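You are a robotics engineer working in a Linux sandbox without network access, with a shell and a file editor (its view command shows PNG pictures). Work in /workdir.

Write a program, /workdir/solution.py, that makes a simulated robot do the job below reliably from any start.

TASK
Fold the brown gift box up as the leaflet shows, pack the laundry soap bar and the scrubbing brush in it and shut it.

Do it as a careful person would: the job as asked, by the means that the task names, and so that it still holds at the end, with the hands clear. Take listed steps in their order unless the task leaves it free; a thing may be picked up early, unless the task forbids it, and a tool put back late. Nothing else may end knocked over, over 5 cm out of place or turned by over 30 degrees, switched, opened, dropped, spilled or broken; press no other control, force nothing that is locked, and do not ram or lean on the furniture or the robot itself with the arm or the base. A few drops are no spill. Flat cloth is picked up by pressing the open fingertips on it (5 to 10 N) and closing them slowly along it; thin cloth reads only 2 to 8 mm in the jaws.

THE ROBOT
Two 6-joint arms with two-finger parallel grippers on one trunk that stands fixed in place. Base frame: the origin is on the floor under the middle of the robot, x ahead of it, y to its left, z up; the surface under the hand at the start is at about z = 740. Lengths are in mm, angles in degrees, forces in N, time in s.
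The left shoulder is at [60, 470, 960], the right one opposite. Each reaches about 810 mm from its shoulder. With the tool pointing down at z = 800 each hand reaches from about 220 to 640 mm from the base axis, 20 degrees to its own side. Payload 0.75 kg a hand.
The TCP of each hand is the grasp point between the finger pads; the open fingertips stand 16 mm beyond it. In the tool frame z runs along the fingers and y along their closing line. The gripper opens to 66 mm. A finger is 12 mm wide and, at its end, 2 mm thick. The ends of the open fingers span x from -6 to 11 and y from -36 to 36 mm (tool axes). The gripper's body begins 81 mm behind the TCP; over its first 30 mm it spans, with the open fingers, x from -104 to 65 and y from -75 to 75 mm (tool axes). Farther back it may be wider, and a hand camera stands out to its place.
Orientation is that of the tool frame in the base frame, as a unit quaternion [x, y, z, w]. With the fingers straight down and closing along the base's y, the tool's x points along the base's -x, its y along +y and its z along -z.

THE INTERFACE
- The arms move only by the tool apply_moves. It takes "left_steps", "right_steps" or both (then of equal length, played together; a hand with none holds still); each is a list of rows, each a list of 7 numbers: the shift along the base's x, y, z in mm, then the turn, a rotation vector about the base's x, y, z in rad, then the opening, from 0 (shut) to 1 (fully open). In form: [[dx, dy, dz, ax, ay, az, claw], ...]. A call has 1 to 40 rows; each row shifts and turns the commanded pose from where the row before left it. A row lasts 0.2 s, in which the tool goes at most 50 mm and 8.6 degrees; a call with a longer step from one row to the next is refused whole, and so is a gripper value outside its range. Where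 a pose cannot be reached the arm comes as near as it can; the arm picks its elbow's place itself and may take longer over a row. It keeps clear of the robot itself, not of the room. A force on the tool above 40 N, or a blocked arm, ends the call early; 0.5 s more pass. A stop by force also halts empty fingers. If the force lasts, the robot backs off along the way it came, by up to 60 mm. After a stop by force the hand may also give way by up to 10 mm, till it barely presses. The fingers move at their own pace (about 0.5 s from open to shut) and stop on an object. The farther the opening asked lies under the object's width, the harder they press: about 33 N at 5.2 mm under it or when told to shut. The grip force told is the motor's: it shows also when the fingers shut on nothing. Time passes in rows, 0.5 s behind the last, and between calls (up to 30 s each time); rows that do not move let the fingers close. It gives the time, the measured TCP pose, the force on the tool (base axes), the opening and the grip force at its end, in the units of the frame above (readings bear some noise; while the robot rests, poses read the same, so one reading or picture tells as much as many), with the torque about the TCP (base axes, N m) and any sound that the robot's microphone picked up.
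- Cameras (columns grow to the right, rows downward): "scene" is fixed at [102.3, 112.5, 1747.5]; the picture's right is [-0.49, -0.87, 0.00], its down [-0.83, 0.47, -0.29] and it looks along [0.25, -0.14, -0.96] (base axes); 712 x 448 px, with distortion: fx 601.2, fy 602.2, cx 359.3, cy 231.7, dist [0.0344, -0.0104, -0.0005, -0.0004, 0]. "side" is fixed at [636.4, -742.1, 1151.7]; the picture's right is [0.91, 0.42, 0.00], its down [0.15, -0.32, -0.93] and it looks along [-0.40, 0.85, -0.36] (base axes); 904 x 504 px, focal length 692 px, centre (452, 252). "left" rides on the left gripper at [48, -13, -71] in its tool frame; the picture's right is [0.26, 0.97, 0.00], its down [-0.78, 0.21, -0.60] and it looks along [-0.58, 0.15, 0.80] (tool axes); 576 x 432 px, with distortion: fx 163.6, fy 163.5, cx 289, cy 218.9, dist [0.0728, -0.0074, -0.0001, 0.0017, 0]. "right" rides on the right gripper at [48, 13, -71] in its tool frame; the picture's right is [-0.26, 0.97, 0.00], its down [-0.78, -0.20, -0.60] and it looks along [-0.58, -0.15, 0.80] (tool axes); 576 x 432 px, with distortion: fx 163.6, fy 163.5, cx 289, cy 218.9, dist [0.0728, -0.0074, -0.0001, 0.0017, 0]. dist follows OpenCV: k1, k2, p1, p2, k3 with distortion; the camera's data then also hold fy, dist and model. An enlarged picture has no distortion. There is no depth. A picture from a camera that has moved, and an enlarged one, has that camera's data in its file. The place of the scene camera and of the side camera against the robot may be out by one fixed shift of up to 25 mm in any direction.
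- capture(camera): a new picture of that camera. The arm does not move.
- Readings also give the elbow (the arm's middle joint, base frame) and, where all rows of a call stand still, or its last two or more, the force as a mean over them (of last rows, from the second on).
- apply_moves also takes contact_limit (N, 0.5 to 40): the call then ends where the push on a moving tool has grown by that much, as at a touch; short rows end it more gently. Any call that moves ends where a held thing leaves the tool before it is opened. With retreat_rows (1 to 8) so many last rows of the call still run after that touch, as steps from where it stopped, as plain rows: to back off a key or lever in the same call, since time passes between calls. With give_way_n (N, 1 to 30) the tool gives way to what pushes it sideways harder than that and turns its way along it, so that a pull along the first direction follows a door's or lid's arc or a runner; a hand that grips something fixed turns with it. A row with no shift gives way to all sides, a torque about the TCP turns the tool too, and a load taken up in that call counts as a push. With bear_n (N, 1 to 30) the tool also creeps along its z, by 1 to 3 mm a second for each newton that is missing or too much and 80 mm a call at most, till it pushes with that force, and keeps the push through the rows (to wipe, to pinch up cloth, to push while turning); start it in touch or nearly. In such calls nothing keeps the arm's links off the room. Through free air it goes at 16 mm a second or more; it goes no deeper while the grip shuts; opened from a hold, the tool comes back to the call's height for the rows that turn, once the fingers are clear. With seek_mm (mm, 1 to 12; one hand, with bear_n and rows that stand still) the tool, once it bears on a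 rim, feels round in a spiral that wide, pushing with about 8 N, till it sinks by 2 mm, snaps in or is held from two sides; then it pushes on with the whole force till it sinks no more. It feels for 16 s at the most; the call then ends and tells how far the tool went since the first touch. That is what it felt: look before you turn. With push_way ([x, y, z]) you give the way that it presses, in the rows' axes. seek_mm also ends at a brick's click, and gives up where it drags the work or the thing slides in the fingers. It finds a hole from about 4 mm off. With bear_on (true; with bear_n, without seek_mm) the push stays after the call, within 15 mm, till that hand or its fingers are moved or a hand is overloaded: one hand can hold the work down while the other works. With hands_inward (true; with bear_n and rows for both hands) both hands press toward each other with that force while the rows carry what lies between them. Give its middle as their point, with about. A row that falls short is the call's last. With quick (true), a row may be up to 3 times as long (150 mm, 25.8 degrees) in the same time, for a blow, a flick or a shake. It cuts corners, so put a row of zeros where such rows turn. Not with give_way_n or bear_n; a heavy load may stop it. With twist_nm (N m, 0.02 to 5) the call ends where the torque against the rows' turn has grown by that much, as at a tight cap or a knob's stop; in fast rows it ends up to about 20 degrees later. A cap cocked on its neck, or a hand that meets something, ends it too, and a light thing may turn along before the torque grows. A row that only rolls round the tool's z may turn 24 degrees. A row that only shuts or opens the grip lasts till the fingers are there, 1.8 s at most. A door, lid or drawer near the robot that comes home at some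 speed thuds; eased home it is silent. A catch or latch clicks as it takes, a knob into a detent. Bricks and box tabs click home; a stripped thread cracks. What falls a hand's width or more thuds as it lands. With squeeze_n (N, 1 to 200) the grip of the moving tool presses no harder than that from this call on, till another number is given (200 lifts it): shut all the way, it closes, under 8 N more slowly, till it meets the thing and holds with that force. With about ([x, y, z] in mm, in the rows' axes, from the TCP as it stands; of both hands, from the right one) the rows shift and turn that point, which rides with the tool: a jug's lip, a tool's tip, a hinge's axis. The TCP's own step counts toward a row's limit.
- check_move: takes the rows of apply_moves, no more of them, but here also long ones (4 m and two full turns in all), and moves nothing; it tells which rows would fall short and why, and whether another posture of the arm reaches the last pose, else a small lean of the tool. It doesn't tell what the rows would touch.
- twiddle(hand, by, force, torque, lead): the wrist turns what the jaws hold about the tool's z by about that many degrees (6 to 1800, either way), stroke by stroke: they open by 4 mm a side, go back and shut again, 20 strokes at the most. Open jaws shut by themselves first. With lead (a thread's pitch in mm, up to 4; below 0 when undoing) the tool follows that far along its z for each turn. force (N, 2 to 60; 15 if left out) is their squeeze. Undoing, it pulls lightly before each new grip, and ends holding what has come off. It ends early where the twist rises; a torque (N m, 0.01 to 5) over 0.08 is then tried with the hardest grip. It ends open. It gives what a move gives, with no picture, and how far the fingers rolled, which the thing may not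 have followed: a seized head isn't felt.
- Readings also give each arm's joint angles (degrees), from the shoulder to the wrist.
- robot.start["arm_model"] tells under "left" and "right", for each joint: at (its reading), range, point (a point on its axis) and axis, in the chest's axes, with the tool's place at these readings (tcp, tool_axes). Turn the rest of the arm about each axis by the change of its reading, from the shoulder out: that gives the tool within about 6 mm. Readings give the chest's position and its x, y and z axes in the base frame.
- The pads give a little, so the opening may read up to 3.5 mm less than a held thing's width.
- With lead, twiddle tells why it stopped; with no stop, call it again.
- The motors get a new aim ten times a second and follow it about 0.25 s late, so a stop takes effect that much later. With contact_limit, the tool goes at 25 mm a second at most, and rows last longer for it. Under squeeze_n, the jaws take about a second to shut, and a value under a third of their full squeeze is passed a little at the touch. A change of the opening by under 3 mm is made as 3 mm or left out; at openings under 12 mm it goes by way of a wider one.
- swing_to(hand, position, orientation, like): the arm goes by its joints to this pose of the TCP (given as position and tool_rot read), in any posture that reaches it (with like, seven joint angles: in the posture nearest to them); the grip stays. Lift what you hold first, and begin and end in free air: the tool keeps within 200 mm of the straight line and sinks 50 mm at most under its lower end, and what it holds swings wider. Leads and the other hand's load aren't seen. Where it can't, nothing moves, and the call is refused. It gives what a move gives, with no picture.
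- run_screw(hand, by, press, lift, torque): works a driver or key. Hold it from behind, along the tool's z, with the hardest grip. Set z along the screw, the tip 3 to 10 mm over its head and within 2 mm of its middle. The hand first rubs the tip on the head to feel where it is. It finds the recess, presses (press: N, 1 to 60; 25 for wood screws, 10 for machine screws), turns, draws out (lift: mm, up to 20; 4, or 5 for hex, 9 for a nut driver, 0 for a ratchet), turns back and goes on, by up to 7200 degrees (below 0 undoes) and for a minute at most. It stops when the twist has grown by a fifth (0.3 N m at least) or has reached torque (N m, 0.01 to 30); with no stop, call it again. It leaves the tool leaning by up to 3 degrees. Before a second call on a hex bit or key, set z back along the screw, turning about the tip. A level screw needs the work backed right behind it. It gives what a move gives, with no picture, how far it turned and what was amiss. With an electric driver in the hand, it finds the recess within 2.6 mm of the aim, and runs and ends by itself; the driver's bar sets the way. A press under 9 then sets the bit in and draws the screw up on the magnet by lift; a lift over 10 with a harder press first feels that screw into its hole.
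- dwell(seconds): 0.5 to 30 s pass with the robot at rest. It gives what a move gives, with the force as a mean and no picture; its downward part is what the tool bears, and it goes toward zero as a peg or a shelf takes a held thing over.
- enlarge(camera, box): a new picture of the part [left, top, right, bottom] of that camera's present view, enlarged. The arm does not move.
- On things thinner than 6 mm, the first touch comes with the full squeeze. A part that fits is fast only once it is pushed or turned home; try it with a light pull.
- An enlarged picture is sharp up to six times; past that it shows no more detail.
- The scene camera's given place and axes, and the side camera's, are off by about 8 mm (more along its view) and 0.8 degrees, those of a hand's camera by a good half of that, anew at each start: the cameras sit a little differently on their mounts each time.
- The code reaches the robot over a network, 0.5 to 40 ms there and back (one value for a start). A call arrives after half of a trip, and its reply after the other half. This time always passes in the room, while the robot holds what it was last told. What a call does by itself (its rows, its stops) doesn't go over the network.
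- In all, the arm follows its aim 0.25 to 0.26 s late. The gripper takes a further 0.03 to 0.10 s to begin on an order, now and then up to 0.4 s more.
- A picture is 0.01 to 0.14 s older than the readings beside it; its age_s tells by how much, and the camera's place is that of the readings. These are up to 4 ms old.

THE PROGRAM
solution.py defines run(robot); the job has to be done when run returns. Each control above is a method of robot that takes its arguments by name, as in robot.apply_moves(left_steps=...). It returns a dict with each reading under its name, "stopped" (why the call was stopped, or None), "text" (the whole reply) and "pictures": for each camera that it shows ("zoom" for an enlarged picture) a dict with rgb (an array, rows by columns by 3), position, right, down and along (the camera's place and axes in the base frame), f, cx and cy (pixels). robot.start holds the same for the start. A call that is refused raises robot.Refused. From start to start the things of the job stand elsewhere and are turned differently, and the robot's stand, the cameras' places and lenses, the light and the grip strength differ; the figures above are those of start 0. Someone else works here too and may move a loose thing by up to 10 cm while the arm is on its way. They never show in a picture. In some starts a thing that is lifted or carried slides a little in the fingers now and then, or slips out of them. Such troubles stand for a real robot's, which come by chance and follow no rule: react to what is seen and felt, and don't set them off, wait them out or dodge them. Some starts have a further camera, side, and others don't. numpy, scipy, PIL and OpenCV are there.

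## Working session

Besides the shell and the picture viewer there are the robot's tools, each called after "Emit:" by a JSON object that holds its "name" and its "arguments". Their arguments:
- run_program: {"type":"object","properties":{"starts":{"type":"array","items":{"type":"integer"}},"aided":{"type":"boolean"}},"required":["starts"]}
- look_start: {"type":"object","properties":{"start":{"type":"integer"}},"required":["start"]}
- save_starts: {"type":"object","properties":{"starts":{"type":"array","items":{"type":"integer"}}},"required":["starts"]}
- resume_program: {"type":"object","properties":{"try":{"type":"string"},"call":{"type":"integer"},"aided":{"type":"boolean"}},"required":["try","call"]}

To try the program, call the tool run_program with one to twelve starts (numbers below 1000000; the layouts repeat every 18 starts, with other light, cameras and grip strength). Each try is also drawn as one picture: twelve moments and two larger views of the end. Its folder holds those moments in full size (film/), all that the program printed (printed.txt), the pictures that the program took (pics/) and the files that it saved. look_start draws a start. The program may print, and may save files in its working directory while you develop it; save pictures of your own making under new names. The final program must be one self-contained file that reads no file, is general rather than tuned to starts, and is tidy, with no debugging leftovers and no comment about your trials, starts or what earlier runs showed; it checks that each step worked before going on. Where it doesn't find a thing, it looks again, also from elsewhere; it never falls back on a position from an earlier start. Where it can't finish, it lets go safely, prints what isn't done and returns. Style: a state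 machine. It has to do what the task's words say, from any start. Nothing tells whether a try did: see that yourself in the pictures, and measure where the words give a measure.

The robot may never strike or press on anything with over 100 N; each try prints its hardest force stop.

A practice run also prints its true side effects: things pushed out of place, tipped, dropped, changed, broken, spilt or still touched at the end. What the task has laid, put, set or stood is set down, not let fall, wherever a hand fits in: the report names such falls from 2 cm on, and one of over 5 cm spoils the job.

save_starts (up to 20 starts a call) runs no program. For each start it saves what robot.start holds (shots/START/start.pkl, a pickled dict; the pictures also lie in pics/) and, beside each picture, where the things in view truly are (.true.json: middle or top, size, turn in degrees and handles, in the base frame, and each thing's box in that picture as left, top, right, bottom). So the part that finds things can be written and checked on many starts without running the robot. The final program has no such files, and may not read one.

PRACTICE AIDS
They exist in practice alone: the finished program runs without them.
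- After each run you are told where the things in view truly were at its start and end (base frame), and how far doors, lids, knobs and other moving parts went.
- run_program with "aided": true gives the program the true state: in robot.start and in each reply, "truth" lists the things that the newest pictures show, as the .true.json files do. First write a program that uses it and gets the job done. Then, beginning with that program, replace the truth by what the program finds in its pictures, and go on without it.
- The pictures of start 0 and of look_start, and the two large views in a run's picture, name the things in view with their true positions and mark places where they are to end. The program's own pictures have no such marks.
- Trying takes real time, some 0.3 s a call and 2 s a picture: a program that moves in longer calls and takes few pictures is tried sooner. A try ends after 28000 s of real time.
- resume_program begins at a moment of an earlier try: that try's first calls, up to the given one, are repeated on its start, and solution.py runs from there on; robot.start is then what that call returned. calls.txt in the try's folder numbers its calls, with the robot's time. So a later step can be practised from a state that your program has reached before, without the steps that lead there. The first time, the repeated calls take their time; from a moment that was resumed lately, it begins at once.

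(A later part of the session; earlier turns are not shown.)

```bash
cd /workdir; cat src/m3_plan.py src/m6_slide.py
```

```text
# ---------------------------------------------------------------- planning

SIZES = {"soap bar": np.array([105.0, 48.0, 28.0]), "brush": np.array([100.0, 44.0, 31.0])}
LEAFLET = np.array([(x, y, z) for x, z in ((0, 0), (90, 285)) for y in (-215, 215)], float)
LOW_JOINTS = np.array([-170.0, -95.0, 8.0, -160.0, 16.0, -162.0])
HIGH_JOINTS = np.array([170.0, 66.0, 165.0, 160.0, 120.0, 162.0])
LONGEST_STRETCH = 585.0
HOVER = 90.0
EASY, BEARABLE = 3.0, 4.0  # costs of plans
PARKED = {"left": np.array([12.0, -25.0, 115.0, 0.0, 80.0, 0.0]), "right": np.array([12.0, -25.0, 115.0, 0.0, 80.0, 0.0])}


@dataclass
class World:
    """What is known of the room. The x of `edge` and of `leaflet` points away from the robot."""
    box: Frame
    edge: Frame
    leaflet: Frame
    things: dict
    angles: dict

    def distance(self, points, skip=()):
        """Distance from points to the robot's platform and trunk, the leaflet and the loose things."""
        nearest = np.minimum(cuboid_distance(points, *PLATFORM), np.hypot(points[..., 0], points[..., 1]) - TRUNK_RADIUS)
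        local = self.leaflet.inverse()(points)
        nearest = np.minimum(nearest, np.maximum(0.3 * local[..., 2] - 0.95 * local[..., 0], abs(local[..., 1]) - 260))
        for name, frame in self.things.items():
            if name not in skip:
                size = SIZES[name]
                nearest = np.minimum(nearest, cuboid_distance(frame.inverse()(points), size * (-0.5, -0.5, 0),
                                                              size * (0.5, 0.5, 1)))
        return nearest


@dataclass
class Way:
    """One way in which a hand may do its part of a step, as key poses in the box frame."""
    cost: float
    keys: list
    style: object = None


class Choice:
    """Ways with equally many key poses, less those that would run into the table or the box."""

    def __init__(self, ways, stages, touched=()):
        tcp = np.array([[key.tcp for key in way.keys] for way in ways])
        rot = np.array([[key.rot for key in way.keys] for way in ways])
        width = np.array([[key.width for key in way.keys] for way in ways])
        balls = hand_balls(tcp, rot, width)
        fingers, body = balls[..., :FINGER_COUNT, :], balls[..., FINGER_COUNT:, :]
        room = (body[..., 2] - HAND_RADII[FINGER_COUNT:]).min((1, 2)) - 8
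        for key, angles in stages:
            room = np.minimum(room, (box_distance(body[:, key], angles) - HAND_RADII[FINGER_COUNT:]).min(1) - 8)
            room = np.minimum(room, (box_distance(fingers[:, key], angles, touched) - HAND_RADII[:FINGER_COUNT]).min(1))
        keep = np.flatnonzero(room > 0)
        self.ways = [ways[i] for i in keep]
        self.tcp, self.rot, self.width = tcp[keep], rot[keep], width[keep]
        self.cost = np.array([way.cost for way in self.ways]) + np.maximum(0, 1 - room[keep] / 6)

    def within_reach(self, hand, world, touched=()):
        """The numbers of the ways that this arm can go, with their costs and the arm's spheres."""
        tcp, rot = world.box(self.tcp), world.box.rot @ self.rot
        q, stretch, _, _ = arm_inverse(hand, tcp, rot)
        slack = np.minimum(q - LOW_JOINTS, HIGH_JOINTS - q).min((1, 2))
        stretch = stretch.max(1)
        smooth = abs(np.diff(q, axis=1)).max((1, 2)) < 120
        found = np.flatnonzero((slack > 0) & (stretch < LONGEST_STRETCH) & smooth)
        balls = arm_balls(hand, tcp[found], rot[found], self.width[found])
        room = (world.distance(balls, touched) - ARM_RADII).min((1, 2))
        cost = (self.cost[found] + np.maximum(0, 1 - slack[found] / 15) + np.maximum(0, stretch[found] - 545) / 40
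                + np.maximum(0, 1 - room / 30))
        free = room > 8
        return found[free], cost[free], balls[free]


@functools.cache
def tool_turns(leans, azimuths, rolls):
    """Orientations of the tool that point down, upright or leaning, each with its lean."""
    return [(lean, tool_axes(turn(Z, azimuth) @ (sind(lean), 0, -cosd(lean)), Y) @ turn(Z, roll))
            for lean in leans for azimuth in range(0, 360, azimuths if lean else 360) for roll in range(0, 360, rolls)]


def anchor_ways(spots, leans=(0, 15, 28, 40), azimuths=30, rolls=45):
    """Shut fingers that press on one of these spots."""
    return [Way((lean / 35) ** 2, [tip_at(spot + Z * (HOVER - 20), rot), tip_at(spot, rot)], spot)
            for spot in spots for lean, rot in tool_turns(leans, azimuths, rolls)]


@dataclass
class Plan:
    """Which hand works in which way, and how the other one holds the box meanwhile."""
    cost: float
    hand: str
    way: Way
    anchor: Way = None


def crowding(gaps):
    """What it costs that the arms come this near to each other."""
    return np.where(gaps > 12, np.maximum(0, 45 - gaps) / 15, np.inf)


def best_plan(step, world, enough=0.0):
    """The cheapest plan for a step, or the first whose cost is low enough, or None."""
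    best = None
    for hand in HANDS:
        numbers, costs, balls = step.work.within_reach(hand, world, step.touched)
        if len(numbers) and step.anchors:
            holds, hold_costs, hold_balls = step.anchors.within_reach(OTHER[hand], world, step.touched)
            spots = np.array([step.anchors.ways[i].style for i in holds]).reshape(-1, 3)
            hold_costs = hold_costs + np.where(world.edge.inverse()(world.box(spots))[:, 0] > 25, 0, np.inf)
        for i in np.argsort(costs)[:12]:
            way = step.work.ways[numbers[i]]
            bound = best.cost if best else 12.0
            if costs[i] >= bound or (cost := costs[i] + step.surcharge(hand, way, world)) >= bound:
                continue
            if not step.anchors:
                best = Plan(cost, hand, way)
                continue
            totals = cost + hold_costs + step.anchor_cost(way, spots)
            order = np.argsort(totals)
            for first in range(0, len(order), 60):
                some = order[first:first + 60]
                if totals[some[0]] >= bound:
                    break
                paid = totals[some] + crowding(arm_gap(balls[i, :step.shared], hold_balls[some]).min(1))
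                if paid.min() < bound:
                    bound = paid.min()
                    best = Plan(bound, hand, way, step.anchors.ways[holds[some[paid.argmin()]]])
            if best and best.cost <= enough:
                return best
    return best


def plan_cost(step, world):
    plan = best_plan(step, world, enough=1.2)
    return max(1.0, plan.cost) if plan and plan.cost < BEARABLE else 2 * BEARABLE


def joint_line(hand, start, end, count):
    """Poses along a straight line between two sets of joint angles and openings."""
    return [posed(hand, q) for q in np.linspace(start, end, count)]


def find_route(world, starts, goals, busy):
    """Pairs of postures through which both arms get from their starts to their goals without touching anything."""
    stops = {}
    for hand in HANDS:
        raised = [pose.shifted(Z * 110) for pose in (starts[hand], goals[hand])]
        stops[hand] = [posture(hand, starts[hand]), posture(hand, goals[hand]), np.append(PARKED[hand], goals[hand].width)]
        stops[hand] += [posture(hand, pose) for pose in raised if arm_inverse(hand, pose.tcp, pose.rot)[1] < 600]
        if hand == busy:
            del stops[hand][2:]

    @functools.cache
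    def sweep(hand, a, b):
        poses = joint_line(hand, stops[hand][a], stops[hand][b], 16)
        balls = np.array([arm_balls(hand, pose.tcp, pose.rot, pose.width) for pose in poses])
        room = np.minimum(world.distance(balls), box_distance(world.box.inverse()(balls), world.angles))
        return balls, (np.minimum(room, balls[..., 2] - TABLE_Z) - ARM_RADII).min(1)

    def is_free(here, there):
        (left, left_room), (right, right_room) = (sweep(hand, a, b) for hand, a, b in zip(HANDS, here, there))
        between = np.array([arm_gap(one, other[None])[0] for one, other in zip(left, right)])
        return all(room.min() > min(30, room[0] - 4, room[-1] - 4) and room[1:-1].min() > min(8, room[0] - 4)
                   for room in (left_room, right_room, between))

    def duration(here, there):
        return 15 + max(abs(stops[hand][a] - stops[hand][b])[:6].max() for hand, a, b in zip(HANDS, here, there))

    pairs = list(itertools.product(*(range(len(stops[hand])) for hand in HANDS)))
    queue, reached = [(0.0, [(0, 0)])], set()
    while queue:
        time, route = heapq.heappop(queue)
        if route[-1] in reached or (len(route) > 1 and not is_free(*route[-2:])):
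            continue
        if route[-1] == (1, 1):
            return [{hand: stops[hand][i] for hand, i in zip(HANDS, pair)} for pair in route]
        reached.add(route[-1])
        for pair in pairs:
            heapq.heappush(queue, (time + duration(route[-1], pair), route + [pair]))
    raise Trouble("no free way for the arms")


def travel(rig, world, goals, busy=None):
    """Takes the hands through free air to their goals. A hand without one comes back if it makes way; a busy one stays."""
    starts = {hand: rig.pose(hand) if hand == busy else rig.aim[hand] for hand in HANDS}
    route = find_route(world, starts, {**starts, **goals}, busy)
    paths = {hand: [] for hand in HANDS if hand != busy}
    for here, there in zip(route, route[1:]):
        count = 1
        for hand in paths:
            poses = joint_line(hand, here[hand], there[hand], 9)
            for a, b in zip(poses, poses[1:]):
                spin = np.degrees(np.linalg.norm(to_rotvec(b.rot @ a.rot.T)))
                count = max(count, 8 * np.linalg.norm(b.tcp - a.tcp) / 42, 8 * spin / 7.8)
        for hand in paths:
            paths[hand] += joint_line(hand, here[hand], there[hand], int(count) + 2)[1:]
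    rig.move(paths, step=49.0, angle=8.5)


# ---------------------------------------------------------------- sliding the box about

class Slide:
    """Slides the blank over the table under two pressing fingertips."""
    PRESS = 14.0
    DRAG = 0.5

    def __init__(self, angles):
        spots = lying(grid((-55, 0, 55), (-165, -105, -45, 45, 105, 170, 245)) + grid((-120, 120), (-45, 45)), angles)
        ways = [way for way in anchor_ways(spots, (0, 15, 28), 60, 90)]
        self.holds = Choice(ways, [(1, angles)])

    def grips(self, world, places):
        """A way for each hand to press on the blank at all of these places, or None."""
        options = {}
        for hand in HANDS:
            cost, balls = np.zeros(len(self.holds.ways)), []
            for place in places:
                there = replace(world, box=on_table(place))
                numbers, costs, spheres = self.holds.within_reach(hand, there)
                on_top = there.edge.inverse()(there.box(self.holds.tcp[numbers, 1]))[:, 0] > 30
                paid = np.full(len(cost), np.inf)
                paid[numbers[on_top]] = costs[on_top]
                cost += paid / len(places)
                balls.append(dict(zip(numbers, spheres)))
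            kept = {}
            for i in np.argsort(cost)[:np.isfinite(cost).sum()]:
                kept.setdefault(tuple(self.holds.ways[i].style), []).append(i)
            options[hand] = [(cost[i], self.holds.ways[i], [at[i] for at in balls]) for some in kept.values() for i in some[:6]]
        pairs = [(a[0] + b[0] + (220 / span) ** 2, a, b) for a, b in itertools.product(*options.values())
                 if (span := np.linalg.norm(a[1].style - b[1].style)) > 135]
        for _, a, b in sorted(pairs, key=lambda pair: pair[0])[:400]:
            if all(arm_gap(one, other).min() > 25 for one, other in zip(a[2], b[2])):
                return {"left": a[1], "right": b[1]}
        return None

    def plan(self, world, goal):
        """The grips and the place to which they get the blank: the goal or part of the way."""
        for share in (1, 0.7, 0.45, 0.25):
            places = line_of_places(world.box.flat(), goal, 13)[:int(12 * share) + 1]
            grips = self.grips(world, [places[0], places[len(places) // 2], places[-1]])
            if grips:
                return grips, places[-1]
        raise Trouble("no hold from which to slide the box")

    def perform(self, job, grips, goal):
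        rig, start = job.rig, job.world.box.flat()
        for hand in HANDS:
            rig.press_on(hand, grips[hand].keys[1].seen_from(job.world.box), -self.PRESS * Z)
        holds = {hand: rig.pose(hand).opened(0).seen_from(on_table(start).inverse()) for hand in HANDS}
        way = max(np.linalg.norm(on_table(goal)(hold.tcp) - on_table(start)(hold.tcp)) for hold in holds.values())
        places = line_of_places(start, goal, int(way / 22) + 2)
        extra = {hand: -self.PRESS * Z for hand in HANDS}
        for before, place in zip([*places[:-1], places[-2]], [*places[1:], places[-1]]):
            poses = {hand: holds[hand].seen_from(on_table(place)) for hand in HANDS}
            drag = {hand: capped(poses[hand].tcp - on_table(before)(holds[hand].tcp), self.DRAG * self.PRESS) for hand in HANDS}
            rig.move({hand: [rig.sprung(hand, poses[hand], extra[hand] + drag[hand])] for hand in HANDS}, step=8, angle=3)
            for hand in HANDS:
                level = poses[hand].shifted(Z * (rig.pose(hand).tcp - poses[hand].tcp)[2])
                sideways = capped((extra[hand] + 0.4 * rig.lag_force(hand, level)) * (1, 1, 0), 6)
                extra[hand] = sideways + Z * (extra[hand][2] - 0.5 * (self.PRESS + rig.effort(hand)[2]))
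            job.note_slide(place, poses)
        here = {hand: rig.pose(hand).opened(0) for hand in HANDS}
        rig.move({hand: [here[hand], here[hand].shifted(Z * 20)] for hand in HANDS}, step=8)
        rig.move({hand: [here[hand].shifted(Z * (HOVER - 20))] for hand in HANDS}, step=25)


def line_of_places(start, goal, count):
    return start + np.outer(np.linspace(0, 1, count), [*(goal - start)[:2], wrap(goal[2] - start[2])])


def rim_points(angles):
    """Points along the edges of all panels, in the box frame."""
    points = []
    for name, frame in panel_frames(angles).items():
        corners = np.pad(PANELS[name].outline, ((0, 0), (0, 1)))
        for a, b in zip(corners, np.roll(corners, 1, 0)):
            points.extend(frame(np.linspace(a, b, int(np.linalg.norm(b - a) / 40) + 1, endpoint=False)))
    return np.array(points)


def room_at(world, rim, places):
    """How much room the box has round it at each of these places, and before it would tip off the table."""
    c, s = cosd(places[:, 2:]), sind(places[:, 2:])
    points = np.vstack([rim, rim.mean(0)])
    points = np.stack([places[:, :1] + c * points[:, 0] - s * points[:, 1], places[:, 1:2] + s * points[:, 0] + c * points[:, 1],
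                       TABLE_Z + points[:, 2] + 0 * c], -1)
    middles = np.stack([points[:, -1], np.pad(places[:, :2], ((0, 0), (0, 1)))], 1)
    return np.minimum(world.distance(points).min(1), world.edge.inverse()(middles)[..., 0].min(1) - 45)


def choose_place(world, now, later):
    """The place to slide the box to, so that one of the steps `now` and as many as may be of `later` can be done."""
    here, rim = world.box.flat(), rim_points(world.angles)
    least = min(12.0, room_at(world, rim, here[None])[0] - 1)

    def burden(place, bound):
        there = replace(world, box=on_table(place))
        total = np.hypot(*(place - here)[:2]) / 200 + abs(wrap(place[2] - here[2])) / 60
        if total > bound or room_at(world, rim, place[None])[0] < 20:
            return np.inf
        if not any(plan_cost(step, there) < EASY for step in now):
            return np.inf
        if room_at(world, rim, line_of_places(here, place, 16)).min() < least:
            return np.inf
        for step, weight in later:
            if total < bound:
                total += weight * plan_cost(step, there)
        return total

    best, bound = None, np.inf
    coarse = np.array(list(itertools.product(range(300, 620, 45), range(-300, 301, 60), range(0, 360, 18))), float)
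    coarse = coarse[np.argsort(np.hypot(*(coarse - here).T[:2]) / 200 + abs(wrap(coarse[:, 2] - here[2])) / 60)]
    nudges = np.array(list(itertools.product((-22, 0, 22), (-30, 0, 30), (-9, 0, 9))), float)
    for places in (coarse[room_at(world, rim, coarse) > 20], here + 2 * nudges, None):
        for place in best + nudges if places is None and best is not None else () if places is None else places:
            total = burden(place, bound)
            if total < bound:
                best, bound = place, total
    if best is None:
        raise Trouble("no place on the table suits the next step")
    return best
```

```bash
cd /workdir; sed -n 1,330p src/m5_skills.py
```

```text
# ---------------------------------------------------------------- the steps of folding

ANCHOR_PRESS = 22.0
SIDEWAYS = (-34, -22, -10, 0, 10, 22, 34)


@dataclass
class Hinge:
    """A crease that lies on the table, with the length of board beyond it."""
    out: np.ndarray
    at: float
    length: float

    @property
    def along(self):
        return np.cross(Z, self.out)

    @property
    def axis(self):
        return np.cross(self.out, Z)

    def radial(self, angle):
        return self.out * cosd(angle) + Z * sind(angle)

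    def point(self, angle, radius, offset):
        return self.out * self.at + self.along * offset + Z * BOARD / 2 + self.radial(angle) * radius

    def facing(self, finger, lean, sideways):
        """The tool's orientation with that finger's pad facing the crease, leaning back from it and sideways."""
        return turn(self.out, sideways) @ tool_axes(-self.out * sind(lean) - Z * cosd(lean), self.out * finger)


def hinge_of(name):
    return Hinge(PANELS[name].out, PANELS[name].at, PANELS[name].length)


def edge_of(name, angles):
    """The middle of a panel's outer edge."""
    panel = PANELS[name]
    return panel_frames(angles)[name](panel.out * (panel.at + panel.length))


def grid(xs, ys):
    return [np.array([x, y, BOARD]) for x in xs for y in ys]


class Step:
    """Something that one hand does to the box, mostly while the other hand pins the blank to the table."""
    touched = ()
    anchors = None
    shared = None
    push = 5.0
    result = {}

    def surcharge(self, hand, way, world):
        """What a way costs beyond its own poses."""
        return 0.0

    def anchor_cost(self, way, spots):
        """An anchor off the line of the push lets the blank swing round."""
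        torque = self.push * abs(spots @ self.hinge.along - way.style.offset) / 1000
        return np.where(torque < 0.75, (torque / 0.45) ** 2, np.inf)

    def pin(self, job, plan, preload):
        """Presses the other hand's shut fingers on the blank, braced against the coming push. Returns the box's place."""
        hand, box = OTHER[plan.hand], job.world.box
        job.rig.press_on(hand, plan.anchor.keys[-1].seen_from(box), box.rot @ preload - ANCHOR_PRESS * Z)
        return job.glance([plan.hand], slid=3.0)

    def unpin(self, job, plan):
        job.rig.lift_off(OTHER[plan.hand], HOVER - 20)


@dataclass
class Grip:
    """How the working finger stands to a crease."""
    finger: int
    offset: float
    rot: np.ndarray
    lean: float = 0.0
    top: float = 0.0


class Nick(Step):
    """Bends a flat panel for the first time, so that its edge stays off the table.

    One finger presses on the board behind the crease, the other pinches the panel's edge, and the hand tips over.
    """
    BEND = 33.0
    FIRST_LEAN = 6.0
    PRESS = 27.0
    SQUEEZE = 14.0

    def __init__(self, name, angles, offsets):
        self.name, self.hinge, self.touched = name, hinge_of(name), [name, PANELS[name].parent]
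        self.result = {name: 12.0}
        hinge, ways = self.hinge, []
        for offset, finger, sideways in itertools.product(offsets, (1, -1), SIDEWAYS):
            grip = Grip(finger, offset, hinge.facing(finger, self.FIRST_LEAN, sideways))
            landed = tip_at(hinge.point(0, (hinge.length + JAW) / 2 + 0.7, offset) - Z * BOARD / 2, grip.rot, JAW, finger)
            level = swung(landed, finger, hinge.axis, self.FIRST_LEAN - 2.5)
            bent = [swung(level, -finger, hinge.axis, a) for a in (self.BEND / 2, self.BEND)]
            ways.append(Way((sideways / 22) ** 2 + abs(offset) / 200, [landed.shifted(Z * HOVER), landed, *bent], grip))
        self.work = Choice(ways, [(1, angles), (3, {**angles, name: self.BEND})], self.touched)

    def surcharge(self, hand, way, world):
        """The outer finger needs the table under it."""
        return 0.0 if world.edge.inverse()(world.box(way.keys[1].tip(way.style.finger)))[0] > 15 else np.inf

    def perform(self, job, plan):
        rig, hand, finger = job.rig, plan.hand, plan.way.style.finger
        box = job.world.box
        axis, inward = box.rot @ self.hinge.axis, -box.rot @ self.hinge.out
        landing = plan.way.keys[1].seen_from(box)
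        for _ in range(3):
            rig.press_on(hand, landing, -20 * Z)
            self.level(job, plan, axis)
            rig.push(hand, inward * 4)
            rig.go(hand, rig.aim[hand].opened(0), stuck=True, squeeze_n=self.SQUEEZE)
            pinch = rig.pose(hand)
            job.note(f"pinched {pinch.width:.1f}")
            if not self.hinge.length - 20 < pinch.width < self.hinge.length - 1:
                break
            # The inner finger stands on the panel itself; the outer one has found the edge.
            self.let_go(rig, hand, finger)
            landing = tip_at(pinch.tip(finger) - inward * 3.5, turn(axis, -2) @ pinch.rot, JAW, finger)
        else:
            raise Trouble(f"no pinch across the crease of the {self.name}")
        for bend in (6, 7, 7, 7, 6):
            if rig.pose(hand).width < self.hinge.length - 8:
                break
            pinch = swung(rig.aim[hand].opened(rig.pose(hand).width), -finger, axis, bend)
            rig.go(hand, rig.sprung(hand, pinch, -0.6 * Z * (self.PRESS + rig.effort(hand)[2])).opened(0), angle=2.5, stuck=True)
            job.note(f"bent {rig.pose(hand).width:.1f}")
        self.let_go(rig, hand, finger)
        rig.go(hand, rig.aim[hand].shifted(Z * 45), step=25)

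    def let_go(self, rig, hand, finger):
        """Eases the grip and the press, and opens fully only when the inner finger is off the board."""
        here = rig.pose(hand)
        eased = tip_at(here.tip(-finger), here.rot, min(JAW, here.width + 5), -finger)
        rig.go(hand, eased, eased.shifted(Z * 12), step=14, squeeze_n=200)
        rig.go(hand, tip_at(here.tip(-finger) + Z * 14, here.rot, JAW, -finger))

    def level(self, job, plan, axis):
        """Tips the pressing hand until the inner finger bears the load and the outer one just clears the table."""
        rig, hand, finger = job.rig, plan.hand, plan.way.style.finger
        floor = None
        for _ in range(18):
            press = -rig.effort(hand)[2]
            balance = np.clip(rig.moment(hand) @ axis / max(press, 10) / (JAW / 2000), -1, 1)
            outer = rig.pose(hand).tip(finger)[2]
            if balance > -0.25:
                floor = outer
            job.note(f"level out {outer:.2f} bal {balance:.2f}")
            if floor is None:
                stride = -1.2
            elif balance > -0.65:
                stride = 1.2 if balance > 0.5 else 0.5
            elif outer - floor > 0.6:
                stride = 0.2 - (outer - floor)
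            else:
                return
            tipped = swung(rig.aim[hand], finger * balance, axis, stride)
            rig.go(hand, rig.sprung(hand, tipped, Z * 0.5 * (press - self.PRESS)), stuck=True)
        raise Trouble("the fingers did not come level")


class Fold(Step):
    """Gets a finger under a panel's raised edge and bends it over, so far that it stands when it has sprung back."""
    OPENING = 30.0
    TOE_IN = 6.0
    DEPTH = 11.0
    push = 7.0

    def __init__(self, name, angles, offsets, spots, top=165.0, press=29.0):
        self.name, self.top, self.press = name, top, press
        self.result = {name: 0.57 * top - 7.5}
        self.result.update({ear: -35.0 for ear in EARS if PANELS[ear].parent == name})
        self.hinge, self.touched = self.crease(angles)
        self.start = np.clip(np.degrees(np.arcsin(self.edge_height(angles) / self.hinge.length)), 4, 70)
        bends, ways = np.linspace(45, top, 4), []
        for offset, finger, lean, sideways in itertools.product(offsets, (1, -1), (16, 24, 32), SIDEWAYS):
            grip = Grip(finger, offset, self.hinge.facing(finger, lean, sideways), lean)
            outside = self.on_arc(grip, self.start).shifted(self.hinge.out * 20)
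            keys = [outside.shifted(Z * HOVER), outside, *(self.on_arc(grip, a) for a in bends)]
            ways.append(Way((sideways / 34) ** 2 + ((lean - 24) / 14) ** 2, keys, grip))
        stages = [{**angles, name: a} for a in bends]
        self.work = Choice(ways, [(1, angles), *enumerate(stages, 2)], self.touched)
        self.anchors = Choice(anchor_ways(lying(spots, angles)), [(1, stage) for stage in stages[1:]])

    def crease(self, angles):
        return hinge_of(self.name), [self.name]

    def edge_height(self, angles):
        return min(edge_of(self.name, angles)[2], self.hinge.length)

    def on_arc(self, grip, angle):
        """While the panel is low its edge rests on the pad; then the fingertip bears on its face."""
        slope = max(90 - grip.lean - self.TOE_IN, angle)
        edge = self.hinge.point(angle, self.hinge.length, grip.offset)
        depth = min(self.DEPTH, (edge[2] - 4) / sind(slope)) if angle < 90 else self.DEPTH
        return tip_at(edge - self.hinge.radial(slope) * depth, grip.rot, self.OPENING, grip.finger)

    def force_at(self, angle):
        """Across the panel to bend it, and toward the crease to keep the hold while the panel is low."""
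        return self.hinge.radial(angle + 90) * 300 / self.hinge.length - self.hinge.radial(angle) * np.interp(angle, (15, 80), (7, 0))

    def sweep(self, job, plan, angles):
        box = job.world.box
        path = [(self.on_arc(plan.way.style, a).seen_from(box), box.rot @ self.force_at(a)) for a in angles]
        job.rig.follow(plan.hand, path, most=6, note=job.note)

    def perform(self, job, plan):
        rig, hand = job.rig, plan.hand
        box = self.pin(job, plan, self.hinge.out * 4)
        rig.go(hand, plan.way.keys[1].seen_from(box), step=25)
        rig.go(hand, self.on_arc(plan.way.style, self.start).shifted(self.hinge.out * 11).seen_from(box))
        rig.settle(hand, within=1.2)
        rig.go(hand, self.on_arc(plan.way.style, self.start).shifted(-self.hinge.out * 2).seen_from(box), step=7)
        reach = min(self.top, 150)
        self.sweep(job, plan, [self.start + 4, *np.linspace(self.start + 16, reach, int((reach - self.start) / 26) + 2)])
        if self.press:
            for share in (0.6, 0.85, 1, 1):
                rig.hold_force(hand, box.rot @ self.hinge.radial(self.top + 85) * self.press * share, tries=1)
                job.note("press")
        back = [self.on_arc(plan.way.style, a).seen_from(box) for a in np.linspace(reach, self.result[self.name] - 9, 4)]
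        rig.go(hand, *back, back[-1].shifted(Z * 45 + box.rot @ self.hinge.out * 15), step=20)
        self.unpin(job, plan)


class StandSide(Fold):
    """Pushes a side upright again. Tucking its ears leaves it leaning outward."""
    push = 3.0

    def __init__(self, name, angles, spots):
        super().__init__(name, angles, (-30, 0, 30), spots, top=94.0, press=0.0)
        self.result = {name: 85.0}


class RaiseFront(Fold):
    """Lifts the front wall, with the wall top and the inner wall on it, until it stands against the sides."""

    def __init__(self, angles):
        spots = grid((-55, -25, 0, 25, 55), (-10, 20, 45))
        super().__init__("front wall", angles, (-20, 0, 20), spots, top=92.0, press=0.0)

    def crease(self, angles):
        reach = np.linalg.norm(edge_of("inner wall", angles)[1:] + (76.5, 0))
        return Hinge(-Y, 76.5, reach), ROLL

    def edge_height(self, angles):
        return min(edge_of("inner wall", angles)[2], self.hinge.length)


@functools.cache
def ear_frame(name, angle, side_angle):
    return panel_frames({PANELS[name].parent: side_angle, name: angle})[name]


class TuckEar(Step):
    """Sweeps an ear round until it nearly lies against its side, so that it stays turned in.

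    A push on the ear's top edge tips the side over, so the finger leans such that its tip pushes, low down.
    """
    RADIUS = 45.0
    HEIGHT = 18.0
    TOP = 55.8
    LAST = 172.0

    def __init__(self, name, angles):
        side = PANELS[name].parent
        self.name, self.touched, self.result = name, [name, side], {name: 88.0, side: 72.0}
        self.up, self.away, self.side_angle = PANELS[side].out, PANELS[name].out, angles[side]
        self.start, ways = angles[name] - 17, []
        normals = np.array([ear_frame(name, a, 88.0).rot[:, 2] for a in (5, 55)])
        inside = ear_frame(name, min(0, angles[name]), self.side_angle).inverse()
        for (lean, rot), finger in itertools.product(tool_turns((10, 19, 28), 30, 20), (1, -1)):
            low = (FINGER_EDGES * (1, finger, 1) @ rot.T @ normals.T).max() < 0.04 or self.start > 30
            for tilt in (0, 20, 36) if low and finger * rot[:, 1] @ normals[0] < -0.6 else ():
                grip = Grip(finger, 0.0, rot, tilt)
                first, *rest = (self.on_arc(grip, a) for a in (self.start, 45, 90, 130, self.LAST))
                if min(inside(first.tip(-finger) - rot[:, 2] * above)[2] for above in (0, 38)) > 12:
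                    cost = (lean / 26) ** 2 + tilt / 90 + (70 - self.yielded(grip)) / 20
                    ways.append(Way(cost, [first.shifted(Z * 75), first, *rest], grip))
        self.work = Choice(ways, [(key, {**angles, side: 80}) for key in range(1, 6)], self.touched)
        spots = lying(grid(-self.up[0] * np.array([0, 25, 50]), (-105, -50, -25, 0, 25, 50, 105)), angles)
        self.anchors = Choice(anchor_ways(spots), [(1, angles), (1, {**angles, name: 90})])

    def tool_at(self, grip, angle):
        """The hand leans outward at first, and may tilt inward as the ear comes round."""
        return turn(np.cross(self.up, Z), np.interp(angle, (60, 150), (0, grip.lean))) @ grip.rot

    def yielded(self, grip):
        """The angle to which the side gives way in the end, until only the fingertip bears on the ear."""
        edges = FINGER_EDGES * (1, grip.finger, 1) @ self.tool_at(grip, self.LAST).T
        return float(np.clip(np.round(np.degrees(np.arctan2(edges[:, 2], edges @ self.up)).min() - 2), 48, 68))

    def frame(self, grip, angle):
        side_angle = np.interp(angle, (0, 70, 110, 150), (self.side_angle, 89, 84, self.yielded(grip)))
        return ear_frame(self.name, angle, side_angle)

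    def on_arc(self, grip, angle):
        """The pose in which the finger just touches the ear at this angle."""
        frame, tool, height = self.frame(grip, angle), self.tool_at(grip, angle), self.HEIGHT
        rot = (frame.rot.T @ tool) * (1, grip.finger, 1)
        tips, edges = FINGER_CORNERS @ rot.T, FINGER_EDGES @ rot.T
        tops = tips + edges * ((self.TOP - height - tips @ self.up) / (edges @ self.up))[:, None]
        tip = self.up * (91.5 + height) + self.away * (73.2 + self.RADIUS) - Z * max(tips[:, 2].max(), tops[:, 2].max())
        return tip_at(frame(tip), tool, np.interp(angle, (0, 60, 115, 150), (JAW, 40, 36, 14)), grip.finger)

    def anchor_cost(self, way, spots):
        return (np.linalg.norm(spots - self.up * 91.5 - self.away * 73.2, axis=1) / 220) ** 2 + (abs(spots[:, 1]) > 76)

    def perform(self, job, plan):
        rig, hand, grip = job.rig, plan.hand, plan.way.style
        box = self.pin(job, plan, np.zeros(3))
        rig.go(hand, plan.way.keys[1].seen_from(box), step=25)
        rig.settle(hand, within=3, tries=1)
        angles = np.linspace(self.start, self.LAST, int((self.LAST - self.start) / 28) + 2)[1:]
        path = [(self.on_arc(grip, a).seen_from(box), box.rot @ self.frame(grip, a).rot[:, 2] * 3) for a in (*angles, self.LAST)]
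        rig.follow(hand, path, most=4, note=job.note)
        back = [self.on_arc(grip, a).seen_from(box) for a in (140, 115, 95)]
        rig.go(hand, *back, back[-1].shifted(Z * 65), step=20)
        self.unpin(job, plan)


RIDGE = np.array([0.0, -71.0, 61.0])
```

```bash
cd /workdir; sed -n 331,560p src/m5_skills.py; cat src/m7_job.py
```

```text
FRONT = [*ROLL, *EARS[:2]]


def ridge_ways(leans, most_across):
    """Shut fingers that press on the top of the front wall, with their breadth across it."""
    ways = anchor_ways([RIDGE + X * x for x in (-72, -50, -25, 0, 25, 50, 72)], leans, 30, 30)
    return [way for way in ways if abs(way.keys[1].rot[1, 0]) > 0.55 and abs(way.keys[1].rot[1, 2]) < sind(most_across)]


class PressTabs(Step):
    """Presses the rolled wall down and rocks it a little, so that its tabs click into their slots."""
    name = "tabs"
    touched = FRONT
    result = {"front wall": 90.0, "wall top": 90.0, "inner wall": 90.0, "tabs": 1}
    PRESS = 24.0

    def __init__(self, angles):
        self.work = Choice(ridge_ways((0, 14, 27, 38), 24), [(1, angles)], self.touched)

    def rock(self, job, hand):
        for push in (-5, 10, -10, 10, -5):
            job.rig.push(hand, job.world.box.rot @ Y * push)
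        job.note("rocked")
        job.rig.lift_off(hand, HOVER - 20)

    def check(self, job):
        if "click" not in job.rig.heard:
            raise Trouble("the tabs did not click")

    def perform(self, job, plan):
        job.rig.press_on(plan.hand, plan.way.keys[1].seen_from(job.world.box), -self.PRESS * Z)
        self.rock(job, plan.hand)
        self.check(job)


class RollOver(Step):
    """Rolls the inner wall over the front ears and pinches it to the front wall, while the other hand presses it home."""
    # The leading fingertip's y and z, the tool's lean and opening, and the push along y and z.
    OVER = [(-135, 80, 25, 30, 1, 0), (-110, 95, 25, 30, 3, 0), (-80, 100, 25, 30, 4, 0), (-62, 98, 22, 34, 4, -1),
            (-45, 89, 15, 42, 2, -3), (-33, 76, 8, 52, 0, -4), (-27, 60, 3, 60, 0, -6)]
    AGAIN = [(-76, 72, 32, 66, 0, 0), (-52, 79, 32, 66, 3, 0), (-34, 81, 30, 66, 4, 0), (-20, 77, 24, 66, 4, 0),
             (-17, 63, 12, 64, 3, -3)]
    DOWN = [(-27, 47, 0, 60, -1, -6), (-30, 35, 0, 58, -3, -5), (-37, 25, 0, 50, -4, -4), (-46, 17, 0, 42, -5, -2),
            (-54, 14, 0, 34, -6, 0)]
    name = "inner wall"
    touched = FRONT
    push = 8.0
    pinched = {"front wall": 90.0, "wall top": 70.0, "inner wall": 110.0}
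    result = PressTabs.result

    def __init__(self, angles):
        self.hinge, rolled = hinge_of("front wall"), {**angles, **self.pinched}
        if angles["wall top"] + angles["inner wall"] > 70:
            self.path = np.array(self.AGAIN + self.DOWN, float)
        else:
            self.path = np.array(self.OVER + self.DOWN, float)
            leaning = self.hinge.length * (self.hinge.radial(min(angles["front wall"], 90)) - Z)
            self.path[:2, :2] += np.outer((1, 0.67), leaning[1:])
        ways = []
        for offset, finger, sideways in itertools.product((-52, -30, 30, 52), (1, -1), SIDEWAYS[1:-1]):
            grip = Grip(finger, offset, None, sideways)
            keys = [self.at(grip, *self.path[row, :4]) for row in (0, 2, -6, -3, -1)]
            ways.append(Way((sideways / 26) ** 2, [keys[0].shifted(Z * 65), *keys], grip))
        self.work = Choice(ways, [(1, angles), (4, rolled), (5, rolled)], self.touched)
        spots = lying(grid((-55, -25, 0, 25, 55), (20, 45, 100, 120)), angles)
        self.anchors = Choice(anchor_ways(spots), [(1, {**angles, "front wall": 90.0}), (1, rolled)])
        self.tabs = PressTabs(rolled)

    def at(self, grip, y, z, lean, width):
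        return tip_at(np.array([grip.offset, y, z]), self.hinge.facing(grip.finger, lean, grip.lean), width, -grip.finger)

    def anchor_cost(self, way, spots):
        return super().anchor_cost(way, spots) + 0.5 * (spots[:, 1] > 76)

    def presser(self, hand, way, world):
        """The cost and the way of the other hand's press on the ridge beside the pinch."""
        pinch = self.at(way.style, -68, 12, 0, 20).seen_from(world.box)
        mine = arm_balls(hand, pinch.tcp + np.outer((0, 70), Z), np.array([pinch.rot] * 2), np.array([20, 60]))
        numbers, costs, balls = self.tabs.work.within_reach(OTHER[hand], world)
        costs = np.append(costs + crowding(arm_gap(mine, balls).min(1)), np.inf)
        return costs.min(), self.tabs.work.ways[numbers[costs.argmin()]] if costs.min() < np.inf else None

    def surcharge(self, hand, way, world):
        return self.presser(hand, way, world)[0] / 2

    def perform(self, job, plan):
        rig, hand, other, grip = job.rig, plan.hand, OTHER[plan.hand], plan.way.style
        press = self.presser(hand, plan.way, job.world)[1]
        box = self.pin(job, plan, -Y * 3)
        rig.go(hand, plan.way.keys[1].seen_from(box), step=25)
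        rig.settle(hand, within=3, tries=1)
        path = [(self.at(grip, *row[:4]).seen_from(box), box.rot @ (0, *row[4:])) for row in self.path[1:]]
        rig.follow(hand, path, most=6, note=job.note)
        rig.go(hand, rig.sprung(hand, self.at(grip, -60, 14, 0, 18).seen_from(box), box.rot @ (0, -4, 2)).opened(0), step=12)
        for force in ((-7, 5), (-3, 2), (-11, 6), (-4, 2), (-13, 7)):
            rig.hold_force(hand, box.rot @ (0, *force), tries=1, within=0)
            job.note(f"pinch {rig.pose(hand).width:.1f}")
            if rig.pose(hand).width < 10:
                break
        rig.hold_force(hand, -4 * Z, tries=1)
        self.unpin(job, plan)
        job.expect(self.pinched)
        travel(rig, job.world, {other: press.keys[0].seen_from(box)}, busy=hand)
        rig.settle(other, within=3, tries=1)
        box = job.glance([other], slid=3.0)
        rig.press_on(other, press.keys[1].seen_from(box), -self.tabs.PRESS * Z)
        job.note("pressed")
        here = rig.pose(hand)
        rig.go(hand, *[rig.aim[hand].opened(here.width + 5)] * 2, stuck=True)
        job.note("eased")
        rig.go(hand, here.opened(26))
        self.tabs.rock(job, other)
        wide = tip_at(here.tip(grip.finger) + box.rot @ (0, -9, 3), here.rot, 30 if "click" in rig.heard else 60, grip.finger)
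        rig.go(hand, wide, wide.shifted(Z * 75), step=16)
        self.tabs.check(job)


class RaiseBack(Step):
    """Takes the standing flap between the fingers, and draws the lid and the back wall up by it."""
    name = "back wall"
    touched = ["lid flap"]
    REST = 48.0

    def __init__(self, angles):
        self.angles, self.result, ways = angles, {"back wall": self.REST, "lid": 0.0, "lid flap": 86.0}, []
        self.hinge, self.start = hinge_of("back wall"), max(0.0, angles["back wall"])
        for offset, finger, sideways, top in itertools.product((-40, 0, 40), (1, -1), SIDEWAYS, (86, 68)):
            grip = Grip(finger, offset, None, sideways, top)
            keys = [self.at(grip, a) for a in np.linspace(self.start, top, 4)]
            hover = keys[0].shifted(-keys[0].rot[:, 2] * 70)
            ways.append(Way((sideways / 26) ** 2 + (86 - top) / 15, [hover.opened(44), keys[0].opened(44), *keys[1:]], grip))
        stages = [self.stage(a) for a in np.linspace(self.start, 86, 4)]
        self.work = Choice(ways, [(1, angles)], self.touched)
        self.anchors = Choice(anchor_ways(grid((-45, -20, 0, 20, 45), (-25, 0, 25))), [(key, stage) for stage in stages for key in (0, 1)])

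    def stage(self, angle):
        """The hand cannot lean as far as the flap would turn, so the flap opens a little on the way."""
        lean = np.interp(angle, (0, 45, 86), (self.angles["lid flap"] - 90, 30, 38))
        return {**self.angles, "back wall": angle, "lid": 0.0, "lid flap": 90 + lean - angle}

    def at(self, grip, angle):
        flap = panel_frames(self.stage(angle))["lid flap"]
        rot = flap.rot @ turn(Z, grip.lean) @ tool_axes(-Y, Z * grip.finger)
        return tip_at(flap((grip.offset, PANELS["lid flap"].at + 24, BOARD / 2)), rot)

    def anchor_cost(self, way, spots):
        return (25 - spots[:, 1]) / 70 + abs(spots[:, 0]) / 150

    def perform(self, job, plan):
        rig, hand, grip = job.rig, plan.hand, plan.way.style
        box = self.pin(job, plan, np.zeros(3))
        rig.go(hand, plan.way.keys[1].seen_from(box), step=25)
        rig.settle(hand, within=2, tries=1)
        rig.go(hand, *[rig.aim[hand].opened(0)] * 4)
        job.note(f"gripped {rig.pose(hand).width:.1f}")
        for part in (np.linspace(self.start, grip.top, 10)[1:], np.linspace(grip.top, self.REST, 5)[1:]):
            rig.go(hand, *(self.at(grip, a).seen_from(box) for a in part), step=20)
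            job.note(f"raised {rig.pose(hand).width:.1f}")
        here = rig.aim[hand].opened(40)
        rig.go(hand, here, here, here.shifted(-here.rot[:, 2] * 55), step=20)
        self.unpin(job, plan)


class ShutLid(Step):
    """Brings the lid over with one finger, while the finger next to it keeps the flap turned in till it is inside the wall."""
    name = "lid"
    touched = ["lid", "lid flap"]
    result = {"back wall": 90.0, "lid": 90.0, "lid flap": 92.0}
    shared = 5
    UNPINNED, ENTERED = 138.0, 168.0

    def __init__(self, angles):
        self.angles, self.hinge, ways = angles, hinge_of("back wall"), []
        self.start = angles["back wall"] + angles["lid"]
        turns = [*np.linspace(self.start, max(self.UNPINNED, self.start), 4)[1:], self.ENTERED, 180.0]
        for offset, finger, lean, sideways in itertools.product((-35, 0, 35), (1, -1), (10, 25), SIDEWAYS[1:-1]):
            grip = Grip(finger, offset, None, sideways, lean)
            outside = self.at(grip, self.start).shifted(-self.hinge.radial(self.start + 90) * 14)
            keys = [outside.shifted(-outside.rot[:, 2] * 60), outside, *(self.at(grip, a) for a in turns)]
            ways.append(Way((sideways / 22) ** 2 + abs(offset) / 100 + (25 - lean) / 30, keys, grip))
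        self.work = Choice(ways, [(1, angles), *enumerate(map(self.stage, turns[:-1]), 2)], self.touched)
        self.anchors = Choice(ridge_ways((14, 27, 40), 42), [(key, self.stage(self.UNPINNED)) for key in (0, 1)], FRONT)

    def stage(self, direction):
        """The creases when the lid points this way: the back wall comes upright before the lid bends much."""
        back = min(90.0, direction - max(self.angles["lid"], np.interp(direction - self.start, (0, 15), (0, 9))))
        flap = np.interp(direction, (125, 150, self.ENTERED, 180), (self.angles["lid flap"], 116, 116, 92))
        return {**self.angles, "back wall": back, "lid": direction - back, "lid flap": flap}

    def at(self, grip, direction):
        """The rear finger bears on the lid's edge, later on its face; the front finger comes to bear on the flap."""
        frames = panel_frames(self.stage(direction))
        lean = np.interp(direction, (60, 135, 158, self.ENTERED, 174), (grip.top, 0, -20, -22, 0))
        rot = self.hinge.facing(grip.finger, lean, grip.lean)
        corner = frames["lid"]((grip.offset, PANELS["lid flap"].at, 0))
        tip = corner - self.hinge.radial(max(84 - lean, direction)) * np.interp(direction, (70, 125, 158), (14, 28, 42))
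        across, flap = -rot[:, 1] * grip.finger, frames["lid flap"]
        width = (flap((0, 300, 0)) - tip) @ flap.rot[:, 2] / min(across @ flap.rot[:, 2], -0.1)
        return tip_at(tip, rot, np.interp(direction, (125, 145, self.ENTERED, 174), (JAW, width, width, JAW)).clip(0, JAW), grip.finger)

    def anchor_cost(self, way, spots):
        return (abs(spots[:, 0] + way.style.offset) / 90) ** 2

    def perform(self, job, plan):
        rig, hand, other, grip = job.rig, plan.hand, OTHER[plan.hand], plan.way.style
        rig.press_on(other, plan.anchor.keys[1].seen_from(job.world.box), -17 * Z)
        box = job.glance([hand], slid=3.0)
        rig.go(hand, plan.way.keys[1].seen_from(box), step=25)
        rig.settle(hand, within=3, tries=1)
        for part in np.array_split(np.arange(self.start, self.UNPINNED + 1, 8), 3):
            rig.go(hand, *(self.at(grip, a).seen_from(box) for a in part), step=20)
            job.note("over")
        rig.lift_off(other, 30)
        travel(rig, job.world, {other: job.parked(other)}, busy=hand)
        job.note("free"); job.mark()
        path = [(self.at(grip, a).seen_from(box), -Z * 3) for a in (146, 153, 158, 161, 164, self.ENTERED, 174, 180)]
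        rig.follow(hand, path, most=3, note=job.note)
        for f in (12, 20, 26):
            rig.hold_force(hand, -Z * f, tries=1); job.note("press")
        rig.lift_off(hand, 70)


def lying(spots, angles):
    """Those spots that lie well within a panel that is flat on the table."""
    frames = panel_frames(angles)
    flat = [PANELS[name].outline for name, frame in frames.items() if frame.rot[2, 2] > cosd(4)]
    return [spot for spot in spots if any(cuboid_distance(spot[:2], o.min(0), o.max(0)) < -8 for o in flat)]


# ---------------------------------------------------------------- what is still to be folded

def across_from(side):
    return grid(-PANELS[side].out[0] * np.array([20, 45, 70]), (-100, -50, 0, 50, 100))


def ears_of(side):
    return [ear for ear in EARS if PANELS[ear].parent == side]


def side_steps(angles):
    steps = []
    for name in SIDES:
        if angles[name] < 5:
            steps.append(Nick(name, angles, (-40, 0, 40)))
        elif angles[name] < 78 and max(angles[ear] for ear in ears_of(name)) < 30:
            steps.append(Fold(name, angles, (-50, 0, 50), across_from(name)))
    return steps


def ear_steps(angles):
    steps = []
    for side in SIDES:
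        ears = [TuckEar(ear, angles) for ear in ears_of(side) if angles[ear] < 78]
        steps += ears if ears or angles[side] > 83 else [StandSide(side, angles, across_from(side))]
    return steps


def front_steps(angles):
    if angles["front wall"] > 82 and sum(angles[name] for name in ROLL) > 258:
        return [] if angles["tabs"] else [PressTabs(angles)]
    if angles["front wall"] > 30:
        return [RollOver(angles)]
    if edge_of("inner wall", angles)[2] > 6:
        return [RaiseFront(angles)]
    return [Nick("inner wall", angles, (-15, 0, 15))]


def lid_edge_steps(angles):
    steps = []
    for name in (*WINGS, "lid flap"):
        out = PANELS[name].out
        offsets = np.array([210.0, 222.0, 235.0]) * out[0] if name in WINGS else (-40, 0, 40)
        if angles[name] < 5:
            steps.append(Nick(name, angles, offsets))
        elif angles[name] < 82:
            spots = grid(-out[0] * np.array([0, 25, 50, 72]), (185, 215, 245)) if name in WINGS else grid((-60, -30, 0, 30, 60), (192, 207))
            steps.append(Fold(name, angles, offsets, spots, top=175.0, press=22.0))
    return steps


def back_steps(angles):
    return [RaiseBack(angles)] if angles["back wall"] < 25 else []


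def lid_steps(angles):
    return [ShutLid(angles)] if angles["back wall"] + angles["lid"] < 172 else []


FOLDING = [side_steps, ear_steps, front_steps, lid_edge_steps, back_steps, lid_steps]


def steps_ahead(stage, angles):
    """The steps that will be needed in this stage and the next, each with its weight in choosing a place."""
    ahead = []
    for weight, wanted in zip((1.0, 0.3), FOLDING[FOLDING.index(stage) if stage in FOLDING else 2:]):
        while steps := wanted(angles):
            ahead += [(step, weight) for step in steps]
            for step in steps:
                angles = {**angles, **step.result}
    return ahead


def lookout(hand, target, distance):
    """A pose in which the hand's camera has a point on the table well in view, from the side of its own shoulder."""
    heading = (target - SHOULDER[hand]) * (1, 1, 0)
    lean = np.degrees(np.arcsin(np.clip((np.linalg.norm(heading) - 215) / (distance + WRIST_TO_TCP), 0.1, 0.72)))
    ahead = unit(heading) * sind(lean) - Z * cosd(lean)
    tcp = target - ahead * distance
    tcp -= unit(heading) * max(0, np.linalg.norm((tcp - ahead * WRIST_TO_TCP - SHOULDER[hand])[:2]) - 500)
    return Pose(tcp, tool_axes(ahead, np.cross(Z, heading)), 0.0)


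class Job:
    def __init__(self, robot):
        self.rig, self.sight = Rig(robot), Sight()
        self.world = self.scene = None
        self.doubtful = []
        self.done = {"tabs": 0, **dict.fromkeys(SIZES, 0)}

    def view(self, source, picture=None):
        rig = self.rig
        view = View(source, picture or rig.picture(source), rig.reading(source) if source in HANDS else None)
        view.camera = self.sight.camera(view)
        balls = [arm_balls(hand, *vars(rig.pose(hand)).values()) for hand in HANDS]
        view.mask(np.vstack(balls), np.tile(ARM_RADII, 2), [(Frame(np.eye(3), np.zeros(3)), *map(np.array, PLATFORM))])
        return view

    def close_up(self):
        """An enlarged view of the box from the scene camera."""
        size = np.array(self.scene.maps.shape[1::-1])
        pixels = self.scene.project(self.world.box(np.vstack(slabs(self.world.angles))))
        half = max(np.ptp(pixels, axis=0) / size * 0.5 + 0.07)
        if half > 0.42:
            return self.view("scene")
        middle = np.clip((pixels.min(0) + pixels.max(0)) / 2, half * size, (1 - half) * size)
        return self.view("scene", self.rig.enlarged("scene", [*(middle - half * size), *(middle + half * size)]))

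    def adopt(self):
        """Takes over what the sight has made of the last views."""
        self.world = replace(self.world, box=self.sight.box, angles={**self.sight.angles, **self.done})
        for hand in HANDS:
            self.rig.recalibrate(self.sight.calibration(hand))

    def see_room(self, views, anew):
        """Finds the loose things and, `anew`, the table's edge and the leaflet."""
        world, grounds = self.world, [Ground(view) for view in views]
        near = world.box.flat()
        for ground in grounds:
            ground.leave_out([world.box(corners) for corners in slabs(world.angles)])
        if anew:
            world.edge = find_edge(grounds, near)
            world.leaflet = find_leaflet(grounds, world.edge, near)[1]
        for ground in grounds:
            ground.leave_out([world.leaflet(LEAFLET)], 16)
            ground.known &= (ground.cells - world.edge.origin[:2]) @ world.edge.rot[:2, 0] > 0
        for name in SIZES:
            fit, frame = find_thing(name, grounds, near, 600)
            if fit > 0.6:
                world.things[name] = frame

    def first_look(self):
        views = [self.view(source, self.rig.robot.start["pictures"][source]) for source in ("scene", *HANDS)]
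        for view in views[1:]:
            self.sight.see_fingers(view)
        self.sight.search_box(views, np.array([400.0, 0.0, 0.0]), 450, 180)
        self.sight.refine(views, rounds=9)
        self.scene, self.world = views[0], World(self.sight.box, None, None, {}, self.sight.angles)
        self.adopt()
        self.see_room(views, anew=True)
        self.survey(wide=True)

    def survey(self, wide=False):
        """Draws both hands back, and looks at the box with their cameras and the scene camera."""
        world, doubtful = self.world, self.doubtful
        corners = [corners for name, corners in zip(PANELS, slabs(world.angles)) if name in doubtful or not doubtful]
        target = world.box(np.vstack(corners).mean(0) * (0.7, 0.7, 0))
        travel(self.rig, world, {hand: lookout(hand, target, 420 if wide else 300) for hand in HANDS})
        views = [self.view("scene") if wide else self.close_up(), *map(self.view, HANDS)]
        self.sight.track(views, doubtful)
        self.doubtful = []
        self.adopt()
        self.see_room(views, wide)

    def glance(self, hands, slid=1.0):
        """Makes sure from close by that the box is where it was, and learns how the hands stand to it."""
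        self.sight.loosen(slid)
        if not self.sight.try_refine([self.view(hand) for hand in hands]):
            raise Trouble("the box is not where it was")
        self.adopt()
        return self.world.box

    def expect(self, angles):
        for name, angle in angles.items():
            if name in CREASES:
                self.sight.assume_angle(name, angle, 6.0)
            else:
                self.done[name] = angle
        self.adopt()

    def parked(self, hand):
        return Pose(*arm_forward(hand, PARKED[hand])[:2], 0.0)

    def slide_to(self, goal):
        step = Slide(self.world.angles)
        grips, place = step.plan(self.world, goal)
        travel(self.rig, self.world, {hand: grips[hand].keys[0].seen_from(self.world.box) for hand in HANDS})
        self.glance(HANDS)
        step.perform(self, grips, place)
        self.sight.assume(Sight.PART["box"], place, (8, 8, 4))
        self.adopt()
        self.survey()

    def carry_out(self, step, plan):
        goals = {plan.hand: plan.way.keys[0].seen_from(self.world.box)}
        if plan.anchor:
            goals[OTHER[plan.hand]] = plan.anchor.keys[0].seen_from(self.world.box)
        travel(self.rig, self.world, {OTHER[plan.hand]: self.parked(OTHER[plan.hand]), **goals})
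        self.rig.settle(*goals, within=3, tries=1)
        self.glance([OTHER[plan.hand] if plan.anchor else plan.hand])
        self.doubtful = [name for name in step.result if name in CREASES]
        step.perform(self, plan)
        self.expect(step.result)
        self.survey()

    def withdraw(self):
        """Takes the load off both hands, and draws them back and up from whatever they touch."""
        rig, paths = self.rig, {}
        for hand in HANDS:
            here = rig.pose(hand)
            if here.tcp[2] < TABLE_Z + 170:
                here = here.opened(min(JAW, here.width + 10) if here.width > 2 else 0)
                back = here.shifted(Z * 12 - here.rot[:, 2] * 30)
                paths[hand] = [here, here, back, back.shifted(Z * 70)]
        if paths:
            rig.move(paths, step=15, squeeze_n=200)

    def recover(self):
        self.withdraw()
        self.survey()

    def fold(self, stage):
        """Does one step of a stage, or slides the box to where one can be done. True once the stage is complete."""
        steps = stage(self.world.angles)
        plans = [(plan, step) for step in steps if (plan := best_plan(step, self.world)) and plan.cost < BEARABLE]
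        if plans:
            plan, step = min(plans, key=lambda pair: pair[0].cost)
            self.carry_out(step, plan)
        elif steps:
            self.slide_to(choose_place(self.world, steps, steps_ahead(stage, self.world.angles)))
        return not steps
```

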